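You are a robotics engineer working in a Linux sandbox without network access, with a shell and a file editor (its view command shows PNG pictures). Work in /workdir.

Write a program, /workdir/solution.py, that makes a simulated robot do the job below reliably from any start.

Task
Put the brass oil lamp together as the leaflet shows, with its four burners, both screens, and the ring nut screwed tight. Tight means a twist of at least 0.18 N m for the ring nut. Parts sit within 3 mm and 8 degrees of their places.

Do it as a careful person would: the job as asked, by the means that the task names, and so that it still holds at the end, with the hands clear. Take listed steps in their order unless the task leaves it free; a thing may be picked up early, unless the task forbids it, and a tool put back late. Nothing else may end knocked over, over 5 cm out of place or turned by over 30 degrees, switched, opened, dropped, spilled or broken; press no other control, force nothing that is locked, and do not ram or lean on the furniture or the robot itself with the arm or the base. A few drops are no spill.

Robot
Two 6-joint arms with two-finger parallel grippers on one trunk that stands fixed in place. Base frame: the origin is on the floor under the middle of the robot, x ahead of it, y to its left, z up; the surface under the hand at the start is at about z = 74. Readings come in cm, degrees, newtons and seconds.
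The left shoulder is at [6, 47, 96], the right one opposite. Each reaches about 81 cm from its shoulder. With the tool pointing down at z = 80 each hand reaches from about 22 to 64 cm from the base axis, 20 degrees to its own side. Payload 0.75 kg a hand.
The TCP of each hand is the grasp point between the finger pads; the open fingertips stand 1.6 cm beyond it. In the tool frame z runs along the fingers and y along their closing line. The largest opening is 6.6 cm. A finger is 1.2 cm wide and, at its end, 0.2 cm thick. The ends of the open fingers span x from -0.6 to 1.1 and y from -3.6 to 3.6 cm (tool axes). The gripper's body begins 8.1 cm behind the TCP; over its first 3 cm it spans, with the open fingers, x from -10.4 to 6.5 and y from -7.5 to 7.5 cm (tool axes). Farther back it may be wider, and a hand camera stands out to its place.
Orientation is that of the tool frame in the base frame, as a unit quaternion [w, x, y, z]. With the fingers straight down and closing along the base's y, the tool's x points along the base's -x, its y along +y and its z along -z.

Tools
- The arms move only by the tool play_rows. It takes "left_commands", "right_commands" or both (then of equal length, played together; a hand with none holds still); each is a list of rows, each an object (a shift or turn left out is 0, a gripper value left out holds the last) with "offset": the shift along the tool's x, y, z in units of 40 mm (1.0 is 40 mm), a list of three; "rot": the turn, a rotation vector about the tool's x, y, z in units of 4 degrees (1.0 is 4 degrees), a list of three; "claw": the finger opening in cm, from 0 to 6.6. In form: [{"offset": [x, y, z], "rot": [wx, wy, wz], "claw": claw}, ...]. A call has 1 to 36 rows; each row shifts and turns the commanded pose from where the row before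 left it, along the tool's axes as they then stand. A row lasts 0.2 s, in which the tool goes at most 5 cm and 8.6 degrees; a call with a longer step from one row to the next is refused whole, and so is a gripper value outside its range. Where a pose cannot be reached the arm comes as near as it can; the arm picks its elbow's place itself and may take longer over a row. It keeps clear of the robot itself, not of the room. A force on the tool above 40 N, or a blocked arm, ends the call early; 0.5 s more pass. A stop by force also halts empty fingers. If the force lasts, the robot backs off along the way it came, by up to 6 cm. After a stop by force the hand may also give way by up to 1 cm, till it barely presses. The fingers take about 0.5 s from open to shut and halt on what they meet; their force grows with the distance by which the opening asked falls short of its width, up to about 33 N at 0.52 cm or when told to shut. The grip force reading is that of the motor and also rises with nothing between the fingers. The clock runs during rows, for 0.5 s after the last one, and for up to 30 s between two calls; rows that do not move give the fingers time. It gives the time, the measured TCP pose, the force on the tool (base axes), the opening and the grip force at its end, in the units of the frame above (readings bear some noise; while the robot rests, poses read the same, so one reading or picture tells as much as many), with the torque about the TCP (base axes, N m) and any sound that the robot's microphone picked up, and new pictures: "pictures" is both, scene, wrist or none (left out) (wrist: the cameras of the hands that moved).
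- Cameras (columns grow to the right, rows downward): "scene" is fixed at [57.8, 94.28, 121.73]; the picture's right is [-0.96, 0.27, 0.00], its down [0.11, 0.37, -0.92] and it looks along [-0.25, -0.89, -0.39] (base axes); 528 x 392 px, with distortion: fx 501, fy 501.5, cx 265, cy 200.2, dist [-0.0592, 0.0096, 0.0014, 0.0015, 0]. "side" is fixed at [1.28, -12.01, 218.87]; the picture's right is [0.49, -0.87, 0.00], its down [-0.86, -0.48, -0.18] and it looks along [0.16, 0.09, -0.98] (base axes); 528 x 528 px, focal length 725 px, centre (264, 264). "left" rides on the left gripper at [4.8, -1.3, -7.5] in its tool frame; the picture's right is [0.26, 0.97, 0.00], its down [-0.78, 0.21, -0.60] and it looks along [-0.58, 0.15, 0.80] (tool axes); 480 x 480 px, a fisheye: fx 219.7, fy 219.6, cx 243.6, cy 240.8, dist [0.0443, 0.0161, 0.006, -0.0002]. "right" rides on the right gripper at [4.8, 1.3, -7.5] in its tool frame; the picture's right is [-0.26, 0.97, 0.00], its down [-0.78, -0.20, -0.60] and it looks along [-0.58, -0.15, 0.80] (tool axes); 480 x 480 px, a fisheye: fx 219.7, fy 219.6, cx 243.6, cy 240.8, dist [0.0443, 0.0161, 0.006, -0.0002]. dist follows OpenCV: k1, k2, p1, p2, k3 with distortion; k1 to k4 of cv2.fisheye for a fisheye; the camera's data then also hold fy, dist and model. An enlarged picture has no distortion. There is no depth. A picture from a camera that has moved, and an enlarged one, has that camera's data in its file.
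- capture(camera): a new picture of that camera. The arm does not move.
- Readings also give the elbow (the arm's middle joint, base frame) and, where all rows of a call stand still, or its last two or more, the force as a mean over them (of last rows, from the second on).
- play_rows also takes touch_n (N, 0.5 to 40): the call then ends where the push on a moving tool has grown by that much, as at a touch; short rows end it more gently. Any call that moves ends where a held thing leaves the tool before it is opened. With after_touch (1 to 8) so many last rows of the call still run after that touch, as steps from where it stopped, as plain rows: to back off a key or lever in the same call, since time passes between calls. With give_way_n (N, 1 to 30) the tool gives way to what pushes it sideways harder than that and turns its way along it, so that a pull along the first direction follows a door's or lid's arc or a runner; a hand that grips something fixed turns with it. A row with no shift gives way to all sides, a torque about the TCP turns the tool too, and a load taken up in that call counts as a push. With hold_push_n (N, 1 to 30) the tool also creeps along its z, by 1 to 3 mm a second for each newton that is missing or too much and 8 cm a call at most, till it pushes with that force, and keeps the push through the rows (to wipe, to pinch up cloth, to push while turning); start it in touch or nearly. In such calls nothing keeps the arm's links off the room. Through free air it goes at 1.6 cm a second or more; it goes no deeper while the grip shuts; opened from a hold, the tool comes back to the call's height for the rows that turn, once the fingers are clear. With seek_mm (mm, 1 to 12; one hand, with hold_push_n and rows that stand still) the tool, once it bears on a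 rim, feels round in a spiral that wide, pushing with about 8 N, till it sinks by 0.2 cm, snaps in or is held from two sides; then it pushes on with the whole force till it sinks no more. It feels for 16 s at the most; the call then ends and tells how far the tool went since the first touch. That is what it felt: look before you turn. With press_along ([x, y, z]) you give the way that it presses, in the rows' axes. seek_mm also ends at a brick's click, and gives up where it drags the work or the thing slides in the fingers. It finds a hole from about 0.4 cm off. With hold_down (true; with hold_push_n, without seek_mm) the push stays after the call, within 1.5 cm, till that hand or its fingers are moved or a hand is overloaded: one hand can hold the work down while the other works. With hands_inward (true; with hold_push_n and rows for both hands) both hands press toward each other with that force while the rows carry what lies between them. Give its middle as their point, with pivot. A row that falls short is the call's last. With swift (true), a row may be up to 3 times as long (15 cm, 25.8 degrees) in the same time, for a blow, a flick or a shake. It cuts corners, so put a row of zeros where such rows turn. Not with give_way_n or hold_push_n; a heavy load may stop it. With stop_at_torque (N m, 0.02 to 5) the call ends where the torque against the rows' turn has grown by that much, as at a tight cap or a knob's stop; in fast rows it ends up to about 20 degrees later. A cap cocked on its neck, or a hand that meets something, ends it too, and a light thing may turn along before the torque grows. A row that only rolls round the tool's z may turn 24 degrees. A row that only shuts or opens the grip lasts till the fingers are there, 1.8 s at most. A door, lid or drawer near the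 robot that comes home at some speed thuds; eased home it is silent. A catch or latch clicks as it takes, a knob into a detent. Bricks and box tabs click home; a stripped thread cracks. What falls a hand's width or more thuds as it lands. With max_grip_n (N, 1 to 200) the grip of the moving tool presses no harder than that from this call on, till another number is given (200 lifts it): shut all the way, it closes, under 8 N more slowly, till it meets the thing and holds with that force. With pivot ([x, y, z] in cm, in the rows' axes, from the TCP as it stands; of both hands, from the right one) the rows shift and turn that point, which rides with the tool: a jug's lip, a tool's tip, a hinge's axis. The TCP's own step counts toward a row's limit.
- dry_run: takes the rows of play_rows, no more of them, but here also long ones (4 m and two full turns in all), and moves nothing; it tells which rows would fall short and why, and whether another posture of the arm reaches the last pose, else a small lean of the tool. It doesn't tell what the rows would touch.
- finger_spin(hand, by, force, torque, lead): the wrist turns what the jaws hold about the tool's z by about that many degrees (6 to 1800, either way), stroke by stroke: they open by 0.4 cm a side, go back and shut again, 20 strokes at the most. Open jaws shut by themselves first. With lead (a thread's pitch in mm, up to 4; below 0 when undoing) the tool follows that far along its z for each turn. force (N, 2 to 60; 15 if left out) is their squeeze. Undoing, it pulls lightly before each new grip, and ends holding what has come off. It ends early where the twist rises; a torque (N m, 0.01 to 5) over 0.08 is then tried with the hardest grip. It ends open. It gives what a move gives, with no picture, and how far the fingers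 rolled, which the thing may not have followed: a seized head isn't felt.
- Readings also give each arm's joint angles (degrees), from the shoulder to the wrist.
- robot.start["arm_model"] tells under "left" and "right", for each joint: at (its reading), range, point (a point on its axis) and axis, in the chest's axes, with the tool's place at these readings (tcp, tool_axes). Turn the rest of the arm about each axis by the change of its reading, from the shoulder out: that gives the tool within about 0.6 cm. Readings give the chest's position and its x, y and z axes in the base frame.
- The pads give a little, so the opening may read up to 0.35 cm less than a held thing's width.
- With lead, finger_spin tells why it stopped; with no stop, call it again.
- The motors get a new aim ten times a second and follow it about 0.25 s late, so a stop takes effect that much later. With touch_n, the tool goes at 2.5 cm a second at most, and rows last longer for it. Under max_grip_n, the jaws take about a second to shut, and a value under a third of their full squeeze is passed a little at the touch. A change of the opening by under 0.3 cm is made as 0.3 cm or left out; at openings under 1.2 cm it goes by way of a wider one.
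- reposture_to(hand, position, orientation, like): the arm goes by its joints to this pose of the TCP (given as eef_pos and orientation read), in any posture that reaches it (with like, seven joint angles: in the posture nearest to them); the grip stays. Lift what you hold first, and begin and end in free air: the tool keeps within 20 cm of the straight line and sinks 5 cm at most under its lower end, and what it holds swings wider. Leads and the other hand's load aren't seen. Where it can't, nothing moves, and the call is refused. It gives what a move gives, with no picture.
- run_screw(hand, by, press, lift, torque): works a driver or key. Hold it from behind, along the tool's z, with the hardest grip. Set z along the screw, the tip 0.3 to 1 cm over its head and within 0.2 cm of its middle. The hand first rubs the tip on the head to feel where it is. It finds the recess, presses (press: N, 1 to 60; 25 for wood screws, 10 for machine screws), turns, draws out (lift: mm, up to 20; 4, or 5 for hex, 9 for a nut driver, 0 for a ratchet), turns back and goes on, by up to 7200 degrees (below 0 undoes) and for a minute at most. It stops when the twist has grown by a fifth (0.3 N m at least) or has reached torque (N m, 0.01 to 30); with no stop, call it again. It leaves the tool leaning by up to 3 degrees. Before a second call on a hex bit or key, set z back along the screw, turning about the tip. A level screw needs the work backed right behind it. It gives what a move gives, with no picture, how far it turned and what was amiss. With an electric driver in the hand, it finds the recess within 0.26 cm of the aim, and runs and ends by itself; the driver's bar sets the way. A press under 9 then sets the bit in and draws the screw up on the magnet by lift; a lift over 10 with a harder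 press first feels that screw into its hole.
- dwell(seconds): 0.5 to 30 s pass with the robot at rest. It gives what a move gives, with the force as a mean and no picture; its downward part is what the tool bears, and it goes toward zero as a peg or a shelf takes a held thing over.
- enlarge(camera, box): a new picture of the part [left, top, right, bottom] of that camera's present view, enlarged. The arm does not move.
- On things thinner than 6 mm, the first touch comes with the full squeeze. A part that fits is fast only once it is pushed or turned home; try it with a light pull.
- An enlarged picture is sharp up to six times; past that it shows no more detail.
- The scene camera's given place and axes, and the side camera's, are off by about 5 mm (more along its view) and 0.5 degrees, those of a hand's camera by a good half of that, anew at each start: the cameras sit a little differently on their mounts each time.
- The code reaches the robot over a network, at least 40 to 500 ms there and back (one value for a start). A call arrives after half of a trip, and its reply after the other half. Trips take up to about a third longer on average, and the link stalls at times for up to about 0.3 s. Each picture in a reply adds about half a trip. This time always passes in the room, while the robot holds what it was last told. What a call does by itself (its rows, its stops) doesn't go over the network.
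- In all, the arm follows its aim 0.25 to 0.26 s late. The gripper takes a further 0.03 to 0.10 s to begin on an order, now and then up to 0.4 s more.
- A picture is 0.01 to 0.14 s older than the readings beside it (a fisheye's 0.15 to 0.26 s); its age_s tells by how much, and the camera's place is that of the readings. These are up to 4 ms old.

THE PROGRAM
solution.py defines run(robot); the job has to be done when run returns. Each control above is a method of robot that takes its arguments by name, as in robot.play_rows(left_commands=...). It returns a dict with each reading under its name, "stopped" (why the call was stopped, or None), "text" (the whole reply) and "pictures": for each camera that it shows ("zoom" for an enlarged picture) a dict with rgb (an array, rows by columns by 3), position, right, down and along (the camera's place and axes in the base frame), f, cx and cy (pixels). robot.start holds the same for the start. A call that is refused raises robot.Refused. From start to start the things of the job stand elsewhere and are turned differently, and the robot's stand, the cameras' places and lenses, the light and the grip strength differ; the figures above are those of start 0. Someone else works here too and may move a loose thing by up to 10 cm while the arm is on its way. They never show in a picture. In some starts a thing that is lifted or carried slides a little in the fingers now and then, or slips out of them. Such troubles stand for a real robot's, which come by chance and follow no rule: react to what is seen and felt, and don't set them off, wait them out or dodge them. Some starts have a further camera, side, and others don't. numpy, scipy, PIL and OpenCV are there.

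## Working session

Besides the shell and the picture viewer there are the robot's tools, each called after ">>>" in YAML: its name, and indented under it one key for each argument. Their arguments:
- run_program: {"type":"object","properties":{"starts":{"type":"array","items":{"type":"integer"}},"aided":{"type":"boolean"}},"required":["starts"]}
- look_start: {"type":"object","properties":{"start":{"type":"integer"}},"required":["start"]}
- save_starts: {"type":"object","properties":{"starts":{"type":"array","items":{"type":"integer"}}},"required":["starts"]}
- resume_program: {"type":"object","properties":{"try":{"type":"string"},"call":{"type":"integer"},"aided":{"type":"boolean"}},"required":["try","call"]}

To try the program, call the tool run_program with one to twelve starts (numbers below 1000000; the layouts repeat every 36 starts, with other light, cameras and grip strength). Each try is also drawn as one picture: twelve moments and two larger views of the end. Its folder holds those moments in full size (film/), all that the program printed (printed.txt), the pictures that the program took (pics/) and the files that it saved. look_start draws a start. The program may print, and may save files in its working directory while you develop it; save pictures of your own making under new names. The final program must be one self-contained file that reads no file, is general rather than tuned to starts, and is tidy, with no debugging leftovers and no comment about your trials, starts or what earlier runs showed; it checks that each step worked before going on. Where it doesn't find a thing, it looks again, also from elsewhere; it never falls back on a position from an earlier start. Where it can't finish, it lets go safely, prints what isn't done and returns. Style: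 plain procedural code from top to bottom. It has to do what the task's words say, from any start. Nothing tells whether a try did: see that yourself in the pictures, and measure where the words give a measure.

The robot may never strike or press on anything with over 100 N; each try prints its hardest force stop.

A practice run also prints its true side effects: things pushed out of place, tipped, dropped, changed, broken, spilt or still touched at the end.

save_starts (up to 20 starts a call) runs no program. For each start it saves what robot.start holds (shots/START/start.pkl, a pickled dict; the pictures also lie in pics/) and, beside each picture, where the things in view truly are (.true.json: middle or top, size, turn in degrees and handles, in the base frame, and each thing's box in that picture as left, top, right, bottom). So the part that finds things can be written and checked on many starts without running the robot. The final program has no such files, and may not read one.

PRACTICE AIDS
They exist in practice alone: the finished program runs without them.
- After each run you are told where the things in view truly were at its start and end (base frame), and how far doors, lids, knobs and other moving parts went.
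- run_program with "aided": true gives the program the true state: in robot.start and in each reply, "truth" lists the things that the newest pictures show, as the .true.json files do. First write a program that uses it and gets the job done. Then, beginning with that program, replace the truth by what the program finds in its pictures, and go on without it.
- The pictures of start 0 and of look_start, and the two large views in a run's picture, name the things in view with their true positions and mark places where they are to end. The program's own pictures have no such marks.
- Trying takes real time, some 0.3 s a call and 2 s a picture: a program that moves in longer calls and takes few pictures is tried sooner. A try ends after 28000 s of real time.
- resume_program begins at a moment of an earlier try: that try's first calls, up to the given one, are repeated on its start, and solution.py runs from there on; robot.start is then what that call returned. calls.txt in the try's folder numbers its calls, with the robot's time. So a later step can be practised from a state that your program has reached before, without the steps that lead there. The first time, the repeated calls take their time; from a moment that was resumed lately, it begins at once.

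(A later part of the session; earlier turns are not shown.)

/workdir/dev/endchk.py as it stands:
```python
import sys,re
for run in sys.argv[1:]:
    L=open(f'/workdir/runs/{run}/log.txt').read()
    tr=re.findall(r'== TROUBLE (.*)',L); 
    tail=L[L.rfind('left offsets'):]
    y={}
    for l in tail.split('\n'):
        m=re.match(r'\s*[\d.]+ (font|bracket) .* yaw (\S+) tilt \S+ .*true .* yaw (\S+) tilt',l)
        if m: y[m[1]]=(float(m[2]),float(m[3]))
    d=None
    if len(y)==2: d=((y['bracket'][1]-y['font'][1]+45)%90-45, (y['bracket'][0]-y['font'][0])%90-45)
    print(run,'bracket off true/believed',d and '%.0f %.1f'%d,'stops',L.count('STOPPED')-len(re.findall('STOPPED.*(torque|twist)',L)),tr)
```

```bash
cd /workdir; cat src/g_handle.py src/h_main.py
```

```text
# ---------------------------------------------------------------- taking and putting

def lose(name):
    on_table(name, pose_of(name), 3)
    LOST.add(name)


def find_again(robot, hand, name):
    """Look for a part that is not where it was: from here, and then from elsewhere."""
    lose(name)
    scan(robot, hand)
    search(robot)


def still_there(robot, hand, name):
    """Look at a loose part, and for it if it has been moved. True if it is about where it was."""
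    expected = pose_of(name)
    on_table(name, expected, 0.7)
    if not look(robot, hand, name, 3.2):
        find_again(robot, hand, name)
        return False
    return length(difference(pose_of(name), expected) * (1, 1, 1, 5, 5, 5)) < 1.5


def take_over(hand, name, grip):
    """Believe a part to ride with the hand that has shut on it, which has drawn it to the middle between the pads."""
    part, tool, spot = pose_of(name), pose_of(hand), apply(inverse(grip), PAD)
    part = frame(part[:3, 3] - tool[:3, 1] * apply(inverse(tool) @ part, spot)[1], part[:3, :3])
    put(name, hand, part, spread(0.15, 0.04, 0.15, 0.8, 3, 3 if kind(name) in SYMMETRY else 0.8))


def grasp(robot, name, goals):
    """Shut a hand on a part with a grip that suits one of the goals. Gives the hand."""
    def aim(distance):
        return short_of(name, pose_of(name) @ inverse(grip), distance)

    _, hand, grip = plan(name, goals)
    if hand is None:
        raise Trouble("no hand can take the " + name)
    TRIED.append((hand, aim(0)))
    park(robot, OTHER[hand])
    travel(robot, hand, reach(hand, aim(7)), opening(name, pose_of(name), grip))
    take_command(robot, hand)
    if not still_there(robot, hand, name):
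        raise Trouble("the %s is not where it was seen" % name)
    must(slide(robot, hand, aim(4.5)))
    for distance in (2.5, 1.0):
        must(slide(robot, hand, aim(distance)))
        expected = aim(0)
        if look(robot, hand, name, leeway=(3,)) is False or length(difference(aim(0), expected)[:3]) > 0.7:
            raise Trouble("the %s is not between the fingers" % name)
    must(slide(robot, hand, aim(0.4)))
    for _ in range(4):
        must(slide(robot, hand, aim(0.05)))
        off = np.abs(apply(inverse(aim(0)) @ pose_of(hand), PAD) - PAD) / (1, 2, 1)
        if off.max() < 0.22:
            break
    if off.max() > 0.6:
        raise Trouble("the hand doesn't get down to the " + name)
    jaws(robot, hand, 0)
    if not gripping(hand, girth(name, grip)):
        raise Trouble("the grip on the %s is amiss" % name)
    take_over(hand, name, grip)
    return hand


def gripping(hand, width=None):
    """Whether the shut fingers have that width or, if none is given, hold anything but the lamp's rod."""
    if width is not None:
        return ARMS[hand]["width"] > 0.06 and abs(ARMS[hand]["width"] + 0.1 - width) < 0.4
    spot = apply(inverse(pose_of("foot")) @ pose_of(hand), PAD)
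    return ARMS[hand]["width"] > (1.1 if length(spot[:2]) < 2 and spot[2] < ROD_TOP + 2 else 0.06)


def lift(robot, hand, name):
    """Raise a held part off what it stands on. Off the rod it goes bit by bit, lest the fingers slip onto the rod."""
    place, start = apply(inverse(pose_of("foot")), pose_of(name)[:3, 3]), ARMS[hand]["joints"]
    if name not in SEATS or length(place[:2]) > 1 or place[2] > ROD_TOP + 0.5:
        must(follow(robot, hand, [lifted(hand, start, height) for height in np.linspace(0, 4, 12)], 4))
        return
    for height in np.arange(1.5, ROD_TOP + 2.5 - place[2], 1.5):
        reply = follow(robot, hand, [lifted(hand, start, height)], 4, free=False)
        if not gripping(hand):
            let_go(robot, hand, name, goal(None, goal_pose(on_rod(name, 0)), 0))
            raise Trouble("the %s has slipped back down the rod" % name)
        must(reply)


def try_turns(robot, hand, name, middle, rotate):
    """Turn a part about a middle to where it fits a picture best. A plain fit only mends a few degrees."""
    picture, turns, scores = close_picture(robot, hand, cloud_of(name), 2.0), np.arange(-42, 43, 7), []
    if picture is None:
        return
    poses = [NODES[name]["pose"] @ frame(middle, rotate(np.radians(turn))) @ inverse(frame(middle)) for turn in turns]
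    for pose in poses:
        NODES[name]["pose"] = pose
        result = fit(picture, name)
        scores.append(result["edges"] + result["filled"] - 0.02 * result["surprise"] if sound(result) else 0)
    NODES[name]["pose"] = poses[np.argmax(np.array(scores) - 0.001 * np.abs(turns))]


def check_grip(robot, hand, name):
    """Measure how a part sits in the fingers. If that can't be made out, the width has to show that it is there."""
    loosen(name, SLIDE)
    if name == "nut":   # the fingers may have pushed it round its ring
        loosen(name, spread(0.2, 0.2, 0.2, 2.5, 2.5, 2.5))
        try_turns(robot, hand, name, (0, 0, GRIPS[name][0]), rot_y)
    if gripping(hand) and (look(robot, hand, name, leeway=(1.5,)) or look(robot, hand, name, leeway=(5, 10))):
        return
    if not gripping(hand, girth(name, NODES[name]["pose"])):
        raise Trouble("the %s has slipped" % name)
    loosen(name, 5 * SLIDE)


def viewpoints(hand, point, sweep, elsewhere):
    """Postures from which the free hand's camera sees a point from the side, the best first."""
    worker, mount = OTHER[hand], NODES["camera " + hand]["pose"]
    sight, present = (heading(point - pose_of("camera " + eye)[:3, 3]) for eye in (worker, hand))
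    body = mesh(*fingers(ARMS[worker]["width"], FINGER), *[block(*box) for box in HAND_BOXES])
    points = np.concatenate([obstacles(hand)] + [apply(tool, body["cloud"]) for tool in sweep])
    hiding = [(SHAPES[kind(name)], pose_of(name)) for name in things()] + [(body, sweep[0])]
    marks = point + np.array([(0, 0, z) for z in (0.1, 0.5, 1.0)])
    ranked, found = [], []
    for azimuth in YAWS:
        cost = 5 * np.cos(np.radians(azimuth - sight)) ** 2 + 8 * elsewhere * np.cos(np.radians(azimuth - present)) ** 2
        for dip in (10, 25, 40):
            for distance in (19, 24, 30):
                axes, ray = pointing(azimuth, 65 - dip), pointing(azimuth, 90 - dip)[:, 2]
                q = joints_for(hand, frame(point - ray * distance - axes @ mount[:3, 3], axes))
                if q is not None:
                    ranked.append((cost + 2 * strain(q) + distance / 10 + ((dip - 22) / 30) ** 2
                                   + 0.3 * np.abs(q - ARMS[hand]["joints"]).max(), q))
    for cost, q in sorted(ranked, key=lambda entry: entry[0]) + [(np.inf, None)]:
        while found and found[0][0] <= cost:
            yield found.pop(0)[1]
        gap = 0 if q is None else clearance(hand, q, OPEN, points)
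        if gap > 1:
            view = inverse(tool_at(hand, q) @ mount)
            hidden = np.any([covered(shape, view @ pose, apply(view, marks), 1.7) for shape, pose in hiding], 0).mean()
            found = sorted(found + [(cost + 6 * hidden + (4 - min(4, gap)) ** 2, q)], key=lambda entry: entry[0])


def watch(robot, hand, point, sweep, elsewhere=False):
    """Bring the free hand's camera to see a point, clear of the poses that the working hand will take."""
    for q, _ in zip(viewpoints(hand, point, sweep, elsewhere), range(15)):
        path = route(hand, q)
        if path is not None:
            must(follow(robot, hand, path, 16, OPEN))
            return


def top_part():
    return max(filter(on_lamp, SEATS), key=SEATS.get, default="foot")


def check_lamp(robot, hand):
    """See that the lamp still stands where it stood."""
    expected = pose_of("foot")[:3, 3]
    marks = dict.fromkeys([name for name in ("font", top_part()) if on_lamp(name)] + ["foot"])
    for leeway in ((), (3, 10)):
        if any(any([look(robot, eye, name, leeway=leeway) for name in marks]) for eye in (hand, OTHER[hand])):
            break
    else:
        if not on_lamp("stem"):
            find_again(robot, hand, "foot")
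    if length(pose_of("foot")[:3, 3] - expected) > 2:
        DONE.discard("foot")
        raise Trouble("the lamp has been moved")


def compare(robot, hand, name, parent, point):
    """With both cameras, measure round a point a held part and what it is to go onto. Gives the doubt that is left."""
    loosen(name, SLIDE)
    cloud = cloud_of(name)
    near = cloud[np.linalg.norm(cloud - apply(pose_of(name), (0, 0, 1)), axis=1) < 4]
    pictures = [close_picture(robot, eye, np.r_[points, [point, point - (0, 0, 2)]], 1.0)
                for eye, points in ((OTHER[hand], cloud if name == "dish" else near), (hand, near))]
    part_seen = [observe(picture, name, leeway=(2,)) for picture in pictures]
    if not any(part_seen):
        check_grip(robot, hand, name)
        return np.inf
    if parent == "foot" and on_lamp("stem"):
        for picture in pictures:
            observe(picture, top_part())
    if not any([observe(picture, parent, leeway=(1.5,)) for picture in pictures]):
        return np.inf
    return largest_doubt((sensitivity(name, point) - sensitivity(parent, point))[:2])


def holding(name, target, height):
    """The tool's pose at which the held part is a height above its goal."""
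    return raised(goal_pose(target), height) @ inverse(NODES[name]["pose"])


def mouth_of(target):
    """The top of the rod, or the mouth of the hole, by which a goal is reached."""
    return raised(goal_pose(target), target["rise"])[:3, 3]


def off_goal(name, target):
    return difference(pose_of(name), goal_pose(target))


def carry(robot, hand, name, goals):
    """Bring the held part over the easiest of its goals. Gives that goal."""
    for hover in (3, 1.5):
        target = best_goal(name, hand, NODES[name]["pose"], goals, {}, hover)[1]
        if target is not None:
            travel(robot, hand, reach(hand, holding(name, target, target["rise"] + hover)))
            return target
    raise Trouble("the %s can't be put down as it is held" % name)


def line_up(robot, hand, name, target):
    """Come down in steps till the part hangs just over its rod or hole. Errors are mended on the way down only."""
    parent, rise, limit = target["parent"], target["rise"], 0.06 if kind(name) == "screen" else 0.1
    if parent != "foot":
        loosen(parent, spread(0, 0, 0, 0, 0, 2))
    clear = False
    for attempt in range(7):
        if not clear:
            if attempt:
                must(slide(robot, hand, holding(name, target, rise + 1.5)))
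                compare(robot, hand, name, parent, mouth_of(target))
            sweep = [holding(name, target, rise * k) for k in (1, 0.5, 0)]
            watch(robot, OTHER[hand], mouth_of(target), sweep, attempt > 0)
            check_lamp(robot, OTHER[hand])
            compare(robot, hand, name, parent, mouth_of(target))
        for height in (1.4, 0.75, 0.35):
            must(slide(robot, hand, holding(name, target, rise + height)))
            clear = compare(robot, hand, name, parent, mouth_of(target)) < 0.11 + 0.01 * attempt
        off = off_goal(name, target)
        if clear and length(off[:2]) < limit + 0.006 * attempt ** 2 and length(off[3:5]) < 0.04 + 0.003 * attempt:
            return
    raise Trouble("the %s can't be lined up" % name)


def lower(robot, hand, name, target):
    """Lower a part that is lined up, looking on the way. False if it sticks; one that slips out goes on by itself."""
    rise = target["rise"]
    first = max(0.0, rise - 1.5)
    for height in [rise - 0.6, *np.linspace(first, 0, int(first / 5) + 1 + (first > 0))]:
        reply = slide(robot, hand, holding(name, target, height), 3, free=False)
        if not gripping(hand):
            return True
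        must(reply)
        compare(robot, hand, name, target["parent"], pose_of(name)[:3, 3])
        off = off_goal(name, target)
        slack = 0.9 if height else min(0.45, 0.35 * rise)
        if length(off[:2]) > 0.5 or off[2] > height + slack or np.degrees(length(off[3:5])) > 7:
            return False
    return True


def set_down(robot, hand, name, target):
    for height in (2, 0.8, 0):
        must(slide(robot, hand, holding(name, target, height), 3, free=height > 0))
    let_go(robot, hand, name, target)
    look(robot, hand, name)


def insert(robot, hand, name, target):
    for _ in range(7):
        try:
            line_up(robot, hand, name, target)
        except Trouble:
            if gripping(hand):
                raise
            let_go(robot, hand, name, target)   # it has slipped out, and may have dropped into its place
            return confirm(robot, name, target, False)
        seated = lower(robot, hand, name, target)
        loosen("foot", spread(0.15, 0.15, 0, 0, 0, 0))   # the lamp may have been drawn aside a little
        if seated:
            let_go(robot, hand, name, target)
            return confirm(robot, name, target, kind(name) not in ("burner", "screen", "nut"))
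        lift(robot, hand, name)
    raise Trouble("the %s doesn't go into its place" % name)


def back_off(robot, hand):
    """Draw the open fingers back or, if there is more room that way, up."""
    tool, start, points = pose_of(hand), ARMS[hand]["joints"], obstacles(hand)
    points = points[np.linalg.norm(points - tool[:3, 3], axis=1) > 4]
    ends = [q for q in (joints_for(hand, tool @ frame((0, 0, -4))), lifted(hand, start, 4)) if q is not None]
    gaps = [min(1.2, *(clearance(hand, q, ARMS[hand]["width"], points) for q in (end, (start + end) / 2)))
            for end in ends]
    follow(robot, hand, [ends[np.argmax(gaps)]], 5)
    if ARMS[hand]["adrift"]:
        take_command(robot, hand)


def let_go(robot, hand, name, target):
    jaws(robot, hand, OPEN if name == "foot" else min(OPEN, girth(name, NODES[name]["pose"]) + 1))
    pose = goal_pose(target)
    pose = pose @ turned(heading((inverse(pose) @ pose_of(name))[:3, 0]))
    if target["parent"] is None:
        on_table(name, pose, 0.4)
    else:
        put(name, target["parent"], pose, spread(0.05, 0.05, 0.15, 1.5, 1.5, 3 if kind(name) in SYMMETRY else 0.1))
    back_off(robot, hand)


def seen_on_lamp(robot, name):
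    """Look at a part on the lamp from where the hands are, and then from elsewhere."""
    if any([look(robot, eye, name, leeway=(2,)) for eye in HANDS if showing(eye, name) > 0.3]):
        return True
    loosen(name, spread(0.1, 0.1, 0.3, 4, 4, 0))
    for eye in HANDS:
        park(robot, OTHER[eye])
        watch(robot, eye, apply(pose_of(name), SHAPES[kind(name)]["middle"]), [pose_of(OTHER[eye])])
        if look(robot, eye, name, leeway=(2,)):
            return True
    return False


def confirm(robot, name, target, threaded):
    """See that a part sits in its place, else it counts as loose again. One threaded on the rod can't have left it."""
    if not seen_on_lamp(robot, name):
        if not threaded:
            lose(name)
            raise Trouble("the %s is not in its place" % name)
        return
    off = off_goal(name, target)
    if length(off[:3]) > 0.3 or np.degrees(length(off[3:6 if name == "bracket" else 5])) > 5.5:
        on_table(name, pose_of(name), 0.2)
        raise Trouble("the %s doesn't sit right" % name)


def move(robot, name, goals):
    """Take a part and put it at one of the goals."""
    hand = grasp(robot, name, goals)
    lift(robot, hand, name)
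    check_grip(robot, hand, name)
    target = carry(robot, hand, name, goals)
    check_grip(robot, hand, name)
    (insert if target["parent"] else set_down)(robot, hand, name, target)
    if "askew" in target:
        on_table(name, pose_of(name), 0.2)


def slide_foot(robot, site):
    """The foot is more than a hand may lift, so it is drawn over the table by its rod."""
    hand = grasp(robot, "foot", [goal(None, frame(site, pose_of("foot")[:3, :3]), 0)])
    tool = frame(pose_of(hand)[:3, 3] + (site - pose_of("foot")[:3, 3]) * (1, 1, 0), pose_of(hand)[:3, :3])
    must(slide(robot, hand, tool, 3, free=False))
    let_go(robot, hand, "foot", goal(None, frame((*pose_of("foot")[:2, 3], TABLE)), 0))
    still_there(robot, hand, "foot")


# ---------------------------------------------------------------- setting the bracket straight

def bracket_askew(robot):
    """Measure by how many degrees the bracket is turned from its place between the spouts."""
    for name in ("font", "bracket"):
        loosen(name, spread(0, 0, 0, 0, 0, 3))
        if not seen_on_lamp(robot, name):
            eye = max(HANDS, key=lambda hand: showing(hand, name))
            try_turns(robot, eye, name, (0, 0, 0), rot_z)
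            look(robot, eye, name)
    return heading((inverse(pose_of("font")) @ pose_of("bracket"))[:3, 0]) % 90 - 45


def draw_bracket(robot, degrees):
    """Turn the bracket a little, by shutting the fingers round the place where one of its ends is to be."""
    def aim(end, axes):
        return frame(apply(pose_of("bracket") @ turned(degrees + end), (SLOT_RADIUS, 0, 0.8)) - axes @ PAD, axes)

    along, points, best = heading(pose_of("bracket")[:3, 0]) + degrees, obstacles(without=["bracket"]), (np.inf,) * 4
    for hand, end, side, tilt in product(HANDS, (0, 180), (0, 180), range(-40, 41, 10)):
        axes = pointing(along + side, tilt)
        cost = posture_cost(hand, aim(end, axes), 4, None) + (tilt / 30) ** 2
        if cost < best[0]:
            best = min(best, (cost + crowding(hand, aim(end, axes), OPEN, points), hand, end, axes), key=lambda e: e[0])
    cost, hand, end, axes = best
    if cost == np.inf:
        return
    park(robot, OTHER[hand])
    travel(robot, hand, reach(hand, raised(aim(end, axes), 4)), OPEN)
    for height in (2, 0.7, 0):
        look(robot, hand, "bracket", leeway=(2,))
        must(slide(robot, hand, raised(aim(end, axes), height)))
    for width in (0, OPEN):
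        jaws(robot, hand, width)
    NODES["bracket"]["pose"] = NODES["bracket"]["pose"] @ turned(degrees)
    back_off(robot, hand)


def straighten(robot):
    """The bracket turns at a touch, so see that it is still in its place before the nut clamps it."""
    askew = bracket_askew(robot)
    for _ in range(5):
        if abs(askew) > 3:
            draw_bracket(robot, -np.clip(askew, -12, 12))
            askew = bracket_askew(robot)
    if abs(askew) > 7:
        raise Trouble("the bracket stays askew")


# ---------------------------------------------------------------- screwing the nut down

RING_TOP = 6.1   # the height on the nut at which the TCP is held to pinch the top of the ring by its faces
TIGHT = 0.38     # N m as read at the wrist, whose friction adds about 0.05


def roll(robot, hand, degrees, sink=0.0, pace=8.0, **options):
    """Turn the last joint alone, by a pace in degrees a row."""
    start, count = ARMS[hand]["command"], int(abs(degrees) / pace) + 1
    return send(robot, hand, [start @ frame((0, 0, sink * share), rot_z(np.radians(degrees * share)))
                              for share in np.arange(1, count + 1) / count], **options)


def on_ring(hand):
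    """The pose in which a hand pinches the ring from straight above, its wrist with room to turn on."""
    nut = NODES["nut"]["pose"]
    for turn in (0, 180):
        tool = pose_of("foot") @ frame((0, 0, nut[2, 3] + RING_TOP), pointing(heading(nut[:3, 0]) + turn, 0))
        q = joints_for(hand, tool)
        if q is not None and -136 < np.degrees(q[5]) < 46:
            return tool
    raise Trouble("the nut is beyond the %s arm" % hand)


def measure_nut(robot):
    loosen("foot", spread(0.08, 0.08, 0, 0, 0, 0))
    for eye in HANDS:
        observe(close_picture(robot, eye, cloud_of("nut"), 1.0), "nut")


def stroke(robot, hand):
    """Pinch the ring, turn it by about half a turn and let go. True if it has come tight."""
    jaws(robot, hand, 0)
    if not 0.35 < ARMS[hand]["width"] < 1.2:
        raise Trouble("the grip on the nut's ring is amiss")
    start, twist = np.degrees(ARMS[hand]["joints"][5]), 0.0
    if roll(robot, hand, 90 - start, 0.1, stop_at_torque=0.2)["stopped"]:
        for _ in range(12):
            twist = roll(robot, hand, 4, pace=2.1)[hand + "_torque"][2]
            if twist > TIGHT:
                break
    turn = np.degrees(ARMS[hand]["joints"][5]) - start
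    jaws(robot, hand, 5.8)
    NODES["nut"]["pose"] = raised(NODES["nut"]["pose"], -PITCH * turn / 360) @ turned(-turn)
    loosen("nut", spread(0, 0, 0.04, 0, 0, 6))
    return twist > TIGHT


def screw(robot):
    hand = nearest_hand(pose_of("foot")[:3, 3])
    if not seen_on_lamp(robot, "nut"):
        lose("nut")
        raise Trouble("the nut is not on the rod")
    park(robot, OTHER[hand])
    travel(robot, hand, reach(hand, raised(on_ring(hand), 3)), 5.8)
    watch(robot, OTHER[hand], apply(pose_of("nut"), (0, 0, 1)), [on_ring(hand) @ turned(a) for a in range(0, 360, 45)])
    for _ in range(22):
        measure_nut(robot)
        off = difference(pose_of(hand), on_ring(hand))
        if length(off[:2]) > 0.2 or abs(off[2]) > 0.5 or abs(off[5]) > 0.1:
            for height in (0.6, 0):
                must(slide(robot, hand, raised(on_ring(hand), height)))
        if stroke(robot, hand):
            break
        if ARMS[hand]["adrift"]:
            take_command(robot, hand)
        must(roll(robot, hand, -180, -0.04))
    else:
        raise Trouble("the nut doesn't come tight")
    measure_nut(robot)
    back_off(robot, hand)
    if NODES["nut"]["pose"][2, 3] > NUT_HOME + 0.3:
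        raise Trouble("the nut jams above its seat")


# ---------------------------------------------------------------- the job

BURNERS, SCREENS = ["burner %d" % k for k in (1, 2, 3, 4)], ["screen 1", "screen 2"]
STEPS = ["survey", "foot", "stem", "dish", "font", *BURNERS, "lid", "bracket", "spacer", "nut", "straightening",
         "tightening", *SCREENS, "inspection"]
DONE = set()   # the steps, other than putting a part on, that are done


def steps_left():
    return [name for name in STEPS if name not in DONE and not on_lamp(name)]


def set_foot(robot):
    """Bring the foot to where the lamp can be built, first moving aside what is in the way."""
    site, blockers = lamp_site()
    if on_lamp("stem") or not blockers and length(site - pose_of("foot")[:3, 3]) < 1:
        DONE.add("foot")
    elif blockers:
        move(robot, blockers[0], stopovers(blockers[0], site))
    else:
        slide_foot(robot, site)


def inspect(robot):
    """See that nothing has fallen out since it was put in, and that the bracket lies between the spouts."""
    if abs(bracket_askew(robot)) > 8:
        print("not done: the bracket has turned from its place between the spouts")
    for name in SCREENS + BURNERS:
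        if not seen_on_lamp(robot, name):
            lose(name)
            raise Trouble("the %s is no longer in its place" % name)


def work_on(robot, name):
    """Take the next move toward a step."""
    chores = {"survey": survey, "straightening": straighten, "tightening": screw, "inspection": inspect}
    if any(map(held, HANDS)):
        for hand in filter(held, HANDS):
            free_hand(robot, hand)
    elif name in chores:
        chores[name](robot)
        DONE.add(name)
    elif LOST:
        search(robot)
    elif name == "foot":
        set_foot(robot)
    else:
        alike = [other for other in steps_left() if kind(other) == kind(name)]
        if len(alike) > 1:
            name = min(alike, key=lambda other: plan(other, seats(other))[0])
        goals = next_goals(name)
        move(robot, *((name, goals) if plan(name, goals)[1] else in_the_way(name)))


def free_hand(robot, hand):
    """After trouble, set down what a hand still holds, open it and draw it back."""
    name = held(hand)
    if name not in (None, "foot") and gripping(hand):
        lift(robot, hand, name)
        take_command(robot, hand)
        park(robot, OTHER[hand])
        goals = stopovers(name, pose_of("foot")[:3, 3], lying=True)
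        goals += [goal(None, as_held(name, other["pose"]), 1, other["cost"] + 50) for other in goals]
        return set_down(robot, hand, name, carry(robot, hand, name, goals))
    jaws(robot, hand, OPEN if name == "foot" else min(OPEN, max(ARMS[hand]["width"], 2) + 1))
    if name is not None:
        lose(name)
    back_off(robot, hand)


def recover(robot):
    for hand in sorted(HANDS, key=lambda hand: held(hand) is not None):
        for _ in range(3):
            try:
                if held(hand) or not held(OTHER[hand]):
                    free_hand(robot, hand)
                break
            except (Trouble, robot.Refused) as trouble:
                print(trouble)


def work(robot):
    setbacks = []
    for _ in range(70):
        if not steps_left() or len(setbacks) > 16 or any(setbacks.count(one) > 4 for one in setbacks):
            break
        try:
            work_on(robot, steps_left()[0])
        except (Trouble, robot.Refused) as trouble:
            print(trouble)
            setbacks += [str(trouble)] * (3 if str(trouble).startswith("not found") else 1)
            recover(robot)
    for hand in HANDS:
        try:
            park(robot, hand)
        except (Trouble, robot.Refused) as trouble:
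            print(trouble)
    print("not done: " + ", ".join(steps_left()) if steps_left() else "the lamp is put together")


def run(robot):
    for memory in (DONE, LOST, TRIED, VIEWS):
        memory.clear()
    begin(robot)
    work(robot)
```

```bash
cd /workdir; python dev/endchk.py $(ls runs | grep ^051_) | cut -c1-260; for r in 044_start84; do grep -n -B4 -A9 "STOPPED.*passed its limit" runs/$r/log.txt | cut -c1-170; done; ls runs | grep -E "start(12|48)$"; for r in $(ls runs | grep -E "start(12|48)$"); do echo $r; grep -A4 -E "jaws left 0 -> 4\.[34]" runs/$r/log.txt | head -7 | cut -c1-170; done
```

```text
051_start2019 bracket off true/believed 0 -0.9 stops 0 []
051_start2041 bracket off true/believed 0 -0.2 stops 0 []
051_start2064 bracket off true/believed 0 -0.1 stops 1 ['the arm was stopped: stopped in row 11 (left hand): the force on the tool passed its limit at 40 N (the readings are from after the stop); the commanded pose is now the measured one']
051_start2068 bracket off true/believed 0 -0.2 stops 0 []
051_start2071 bracket off true/believed 0 0.1 stops 1 ['the arm was stopped: stopped in row 5 (right hand): the held thing left the tool; the commanded pose is now the measured one']
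051_start86 bracket off true/believed 0 -0.2 stops 0 []
530- 418.4      -> font at [67.42 14.98 74.  ] moved [ 0. -0.  0.] [ 0.   -0.    0.02] true [67.2, 15.4, 76.1] yaw 74.0 tilt 0 err [ 0.22 -0.42 -0.  ]
531- 420.3   move left call 223 [66.94 15.16 79.44] az -15 tilt 45 miss [ 0.01  0.05 -0.02] 0.2 F [-12.2, 6.6, 4.6] w 6.41
532- 421.5   move left call 224 [66.9  15.09 79.02] az -15 tilt 45 miss [-0.04 -0.02 -0.08] 0.3 F [-12.5, 7.9, 5.0] w 6.41
533- 423.2   jaws left 0 -> 4.38 25.3 [-7.3, 5.0, 4.9]
534: 426.3 STOPPED stopped in row 12 (left hand): the force on the tool passed its limit at 40 N (the readings are from after the stop); the commanded pose is now the mea
535- 426.3   move left call 226 [62.01 17.88 79.14] az -16 tilt 42 miss [-0.07  0.04 -3.94] 2.6 F [-11.6, 7.1, 1.3] w 4.38
536- 426.3 < move TROUBLE the arm was stopped: stopped in row 12 (left hand): the force on the tool passed its limit at 40 N (the readings are from after the stop); the c
537- 426.3 == TROUBLE the arm was stopped: stopped in row 12 (left hand): the force on the tool passed its limit at 40 N (the readings are from after the stop); the comma
538- 426.3 > free_hand left
539- 429.1 > take_command left
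540- 430.2   move left call 228 [62.31 17.69 85.01] az -16 tilt 45 miss [ 0.8  -0.61  1.82] 2.5 F [13.0, -7.0, -11.6] w 4.38
541- 430.2 > take_command left
542- 436.2   move left call 230 [46.33 13.21 83.35] az 36 tilt 45 miss [ 0.02 -0.02  0.24] 0.2 F [1.7, -2.3, 0.0] w 4.38
543- 436.2 > set_down left font
027_start12
028_start12
029_start12
030_start12
033_start48
027_start12
 518.8   jaws left 0 -> 4.38 21.1 [-12.4, 5.0, 4.1]
 521.5 STOPPED stopped in row 9 (left hand): the arm was blocked; the commanded pose is now the measured one
 521.5   move left call 292 [69.22 24.14 79.18] az -14 tilt 33 miss [-0.5   0.19 -4.02] 2.4 F [13.6, -5.2, 2.1] w 4.38
 521.5 < move TROUBLE the arm was stopped: stopped in row 9 (left hand): the arm was blocked; the commanded pose is now the measured one
 521.5 == TROUBLE the arm was stopped: stopped in row 9 (left hand): the arm was blocked; the commanded pose is now the measured one
--
 559.8   jaws left 0 -> 4.38 20.9 [-7.0, 2.3, 4.6]
028_start12
 393.1   jaws left 0 -> 4.38 21.0 [0.2, 0.6, 4.2]
 396.3   move left call 224 [65.29 25.64 83.54] az -16 tilt 41 miss [ 0.36 -0.04  0.42] 1.1 F [14.7, -5.3, -10.8] w 4.38
 396.3   fit f225 pic 133 left font: e0.78 f0.98 s0.5 n133
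 396.3      -> font at [65.79 25.48 78.45] moved [ 0.07 -0.02  0.01] [-0.12 -0.58 -0.06] true [65.4, 25.8, 80.5] yaw 75.0 tilt 1 err [ 0.33 -0.3   0.05]
 404.9   move left call 226 [ 34.43  -6.42 103.29] az -45 tilt 40 miss [-0.02 -0.03  0.09] 0.6 F [8.4, -16.6, -3.3] w 4.38
029_start12
030_start12
033_start48
 353.2   jaws left 0 -> 4.37 29.0 [-10.2, 3.9, 3.4]
 356.4   move left call 216 [65.25 25.38 83.34] az -15 tilt 41 miss [ 0.29 -0.17  0.1 ] 0.7 F [16.7, -5.2, -9.2] w 4.37
 356.4   fit f201 pic 124 left font: e0.77 f0.96 s0.3 n137
 356.4      -> font at [65.61 25.25 78.12] moved [ 0.03 -0.01  0.01] [-0.04 -0.05 -0.21] true [65.2, 25.7, 80.2] yaw 76.0 tilt 0 err [ 0.39 -0.43  0.02]
 364.7   move left call 218 [ 34.79  -6.74 103.5 ] az -45 tilt 41 miss [ 0.01 -0.13  0.18] 0.5 F [7.5, -15.9, -4.2] w 4.37
```

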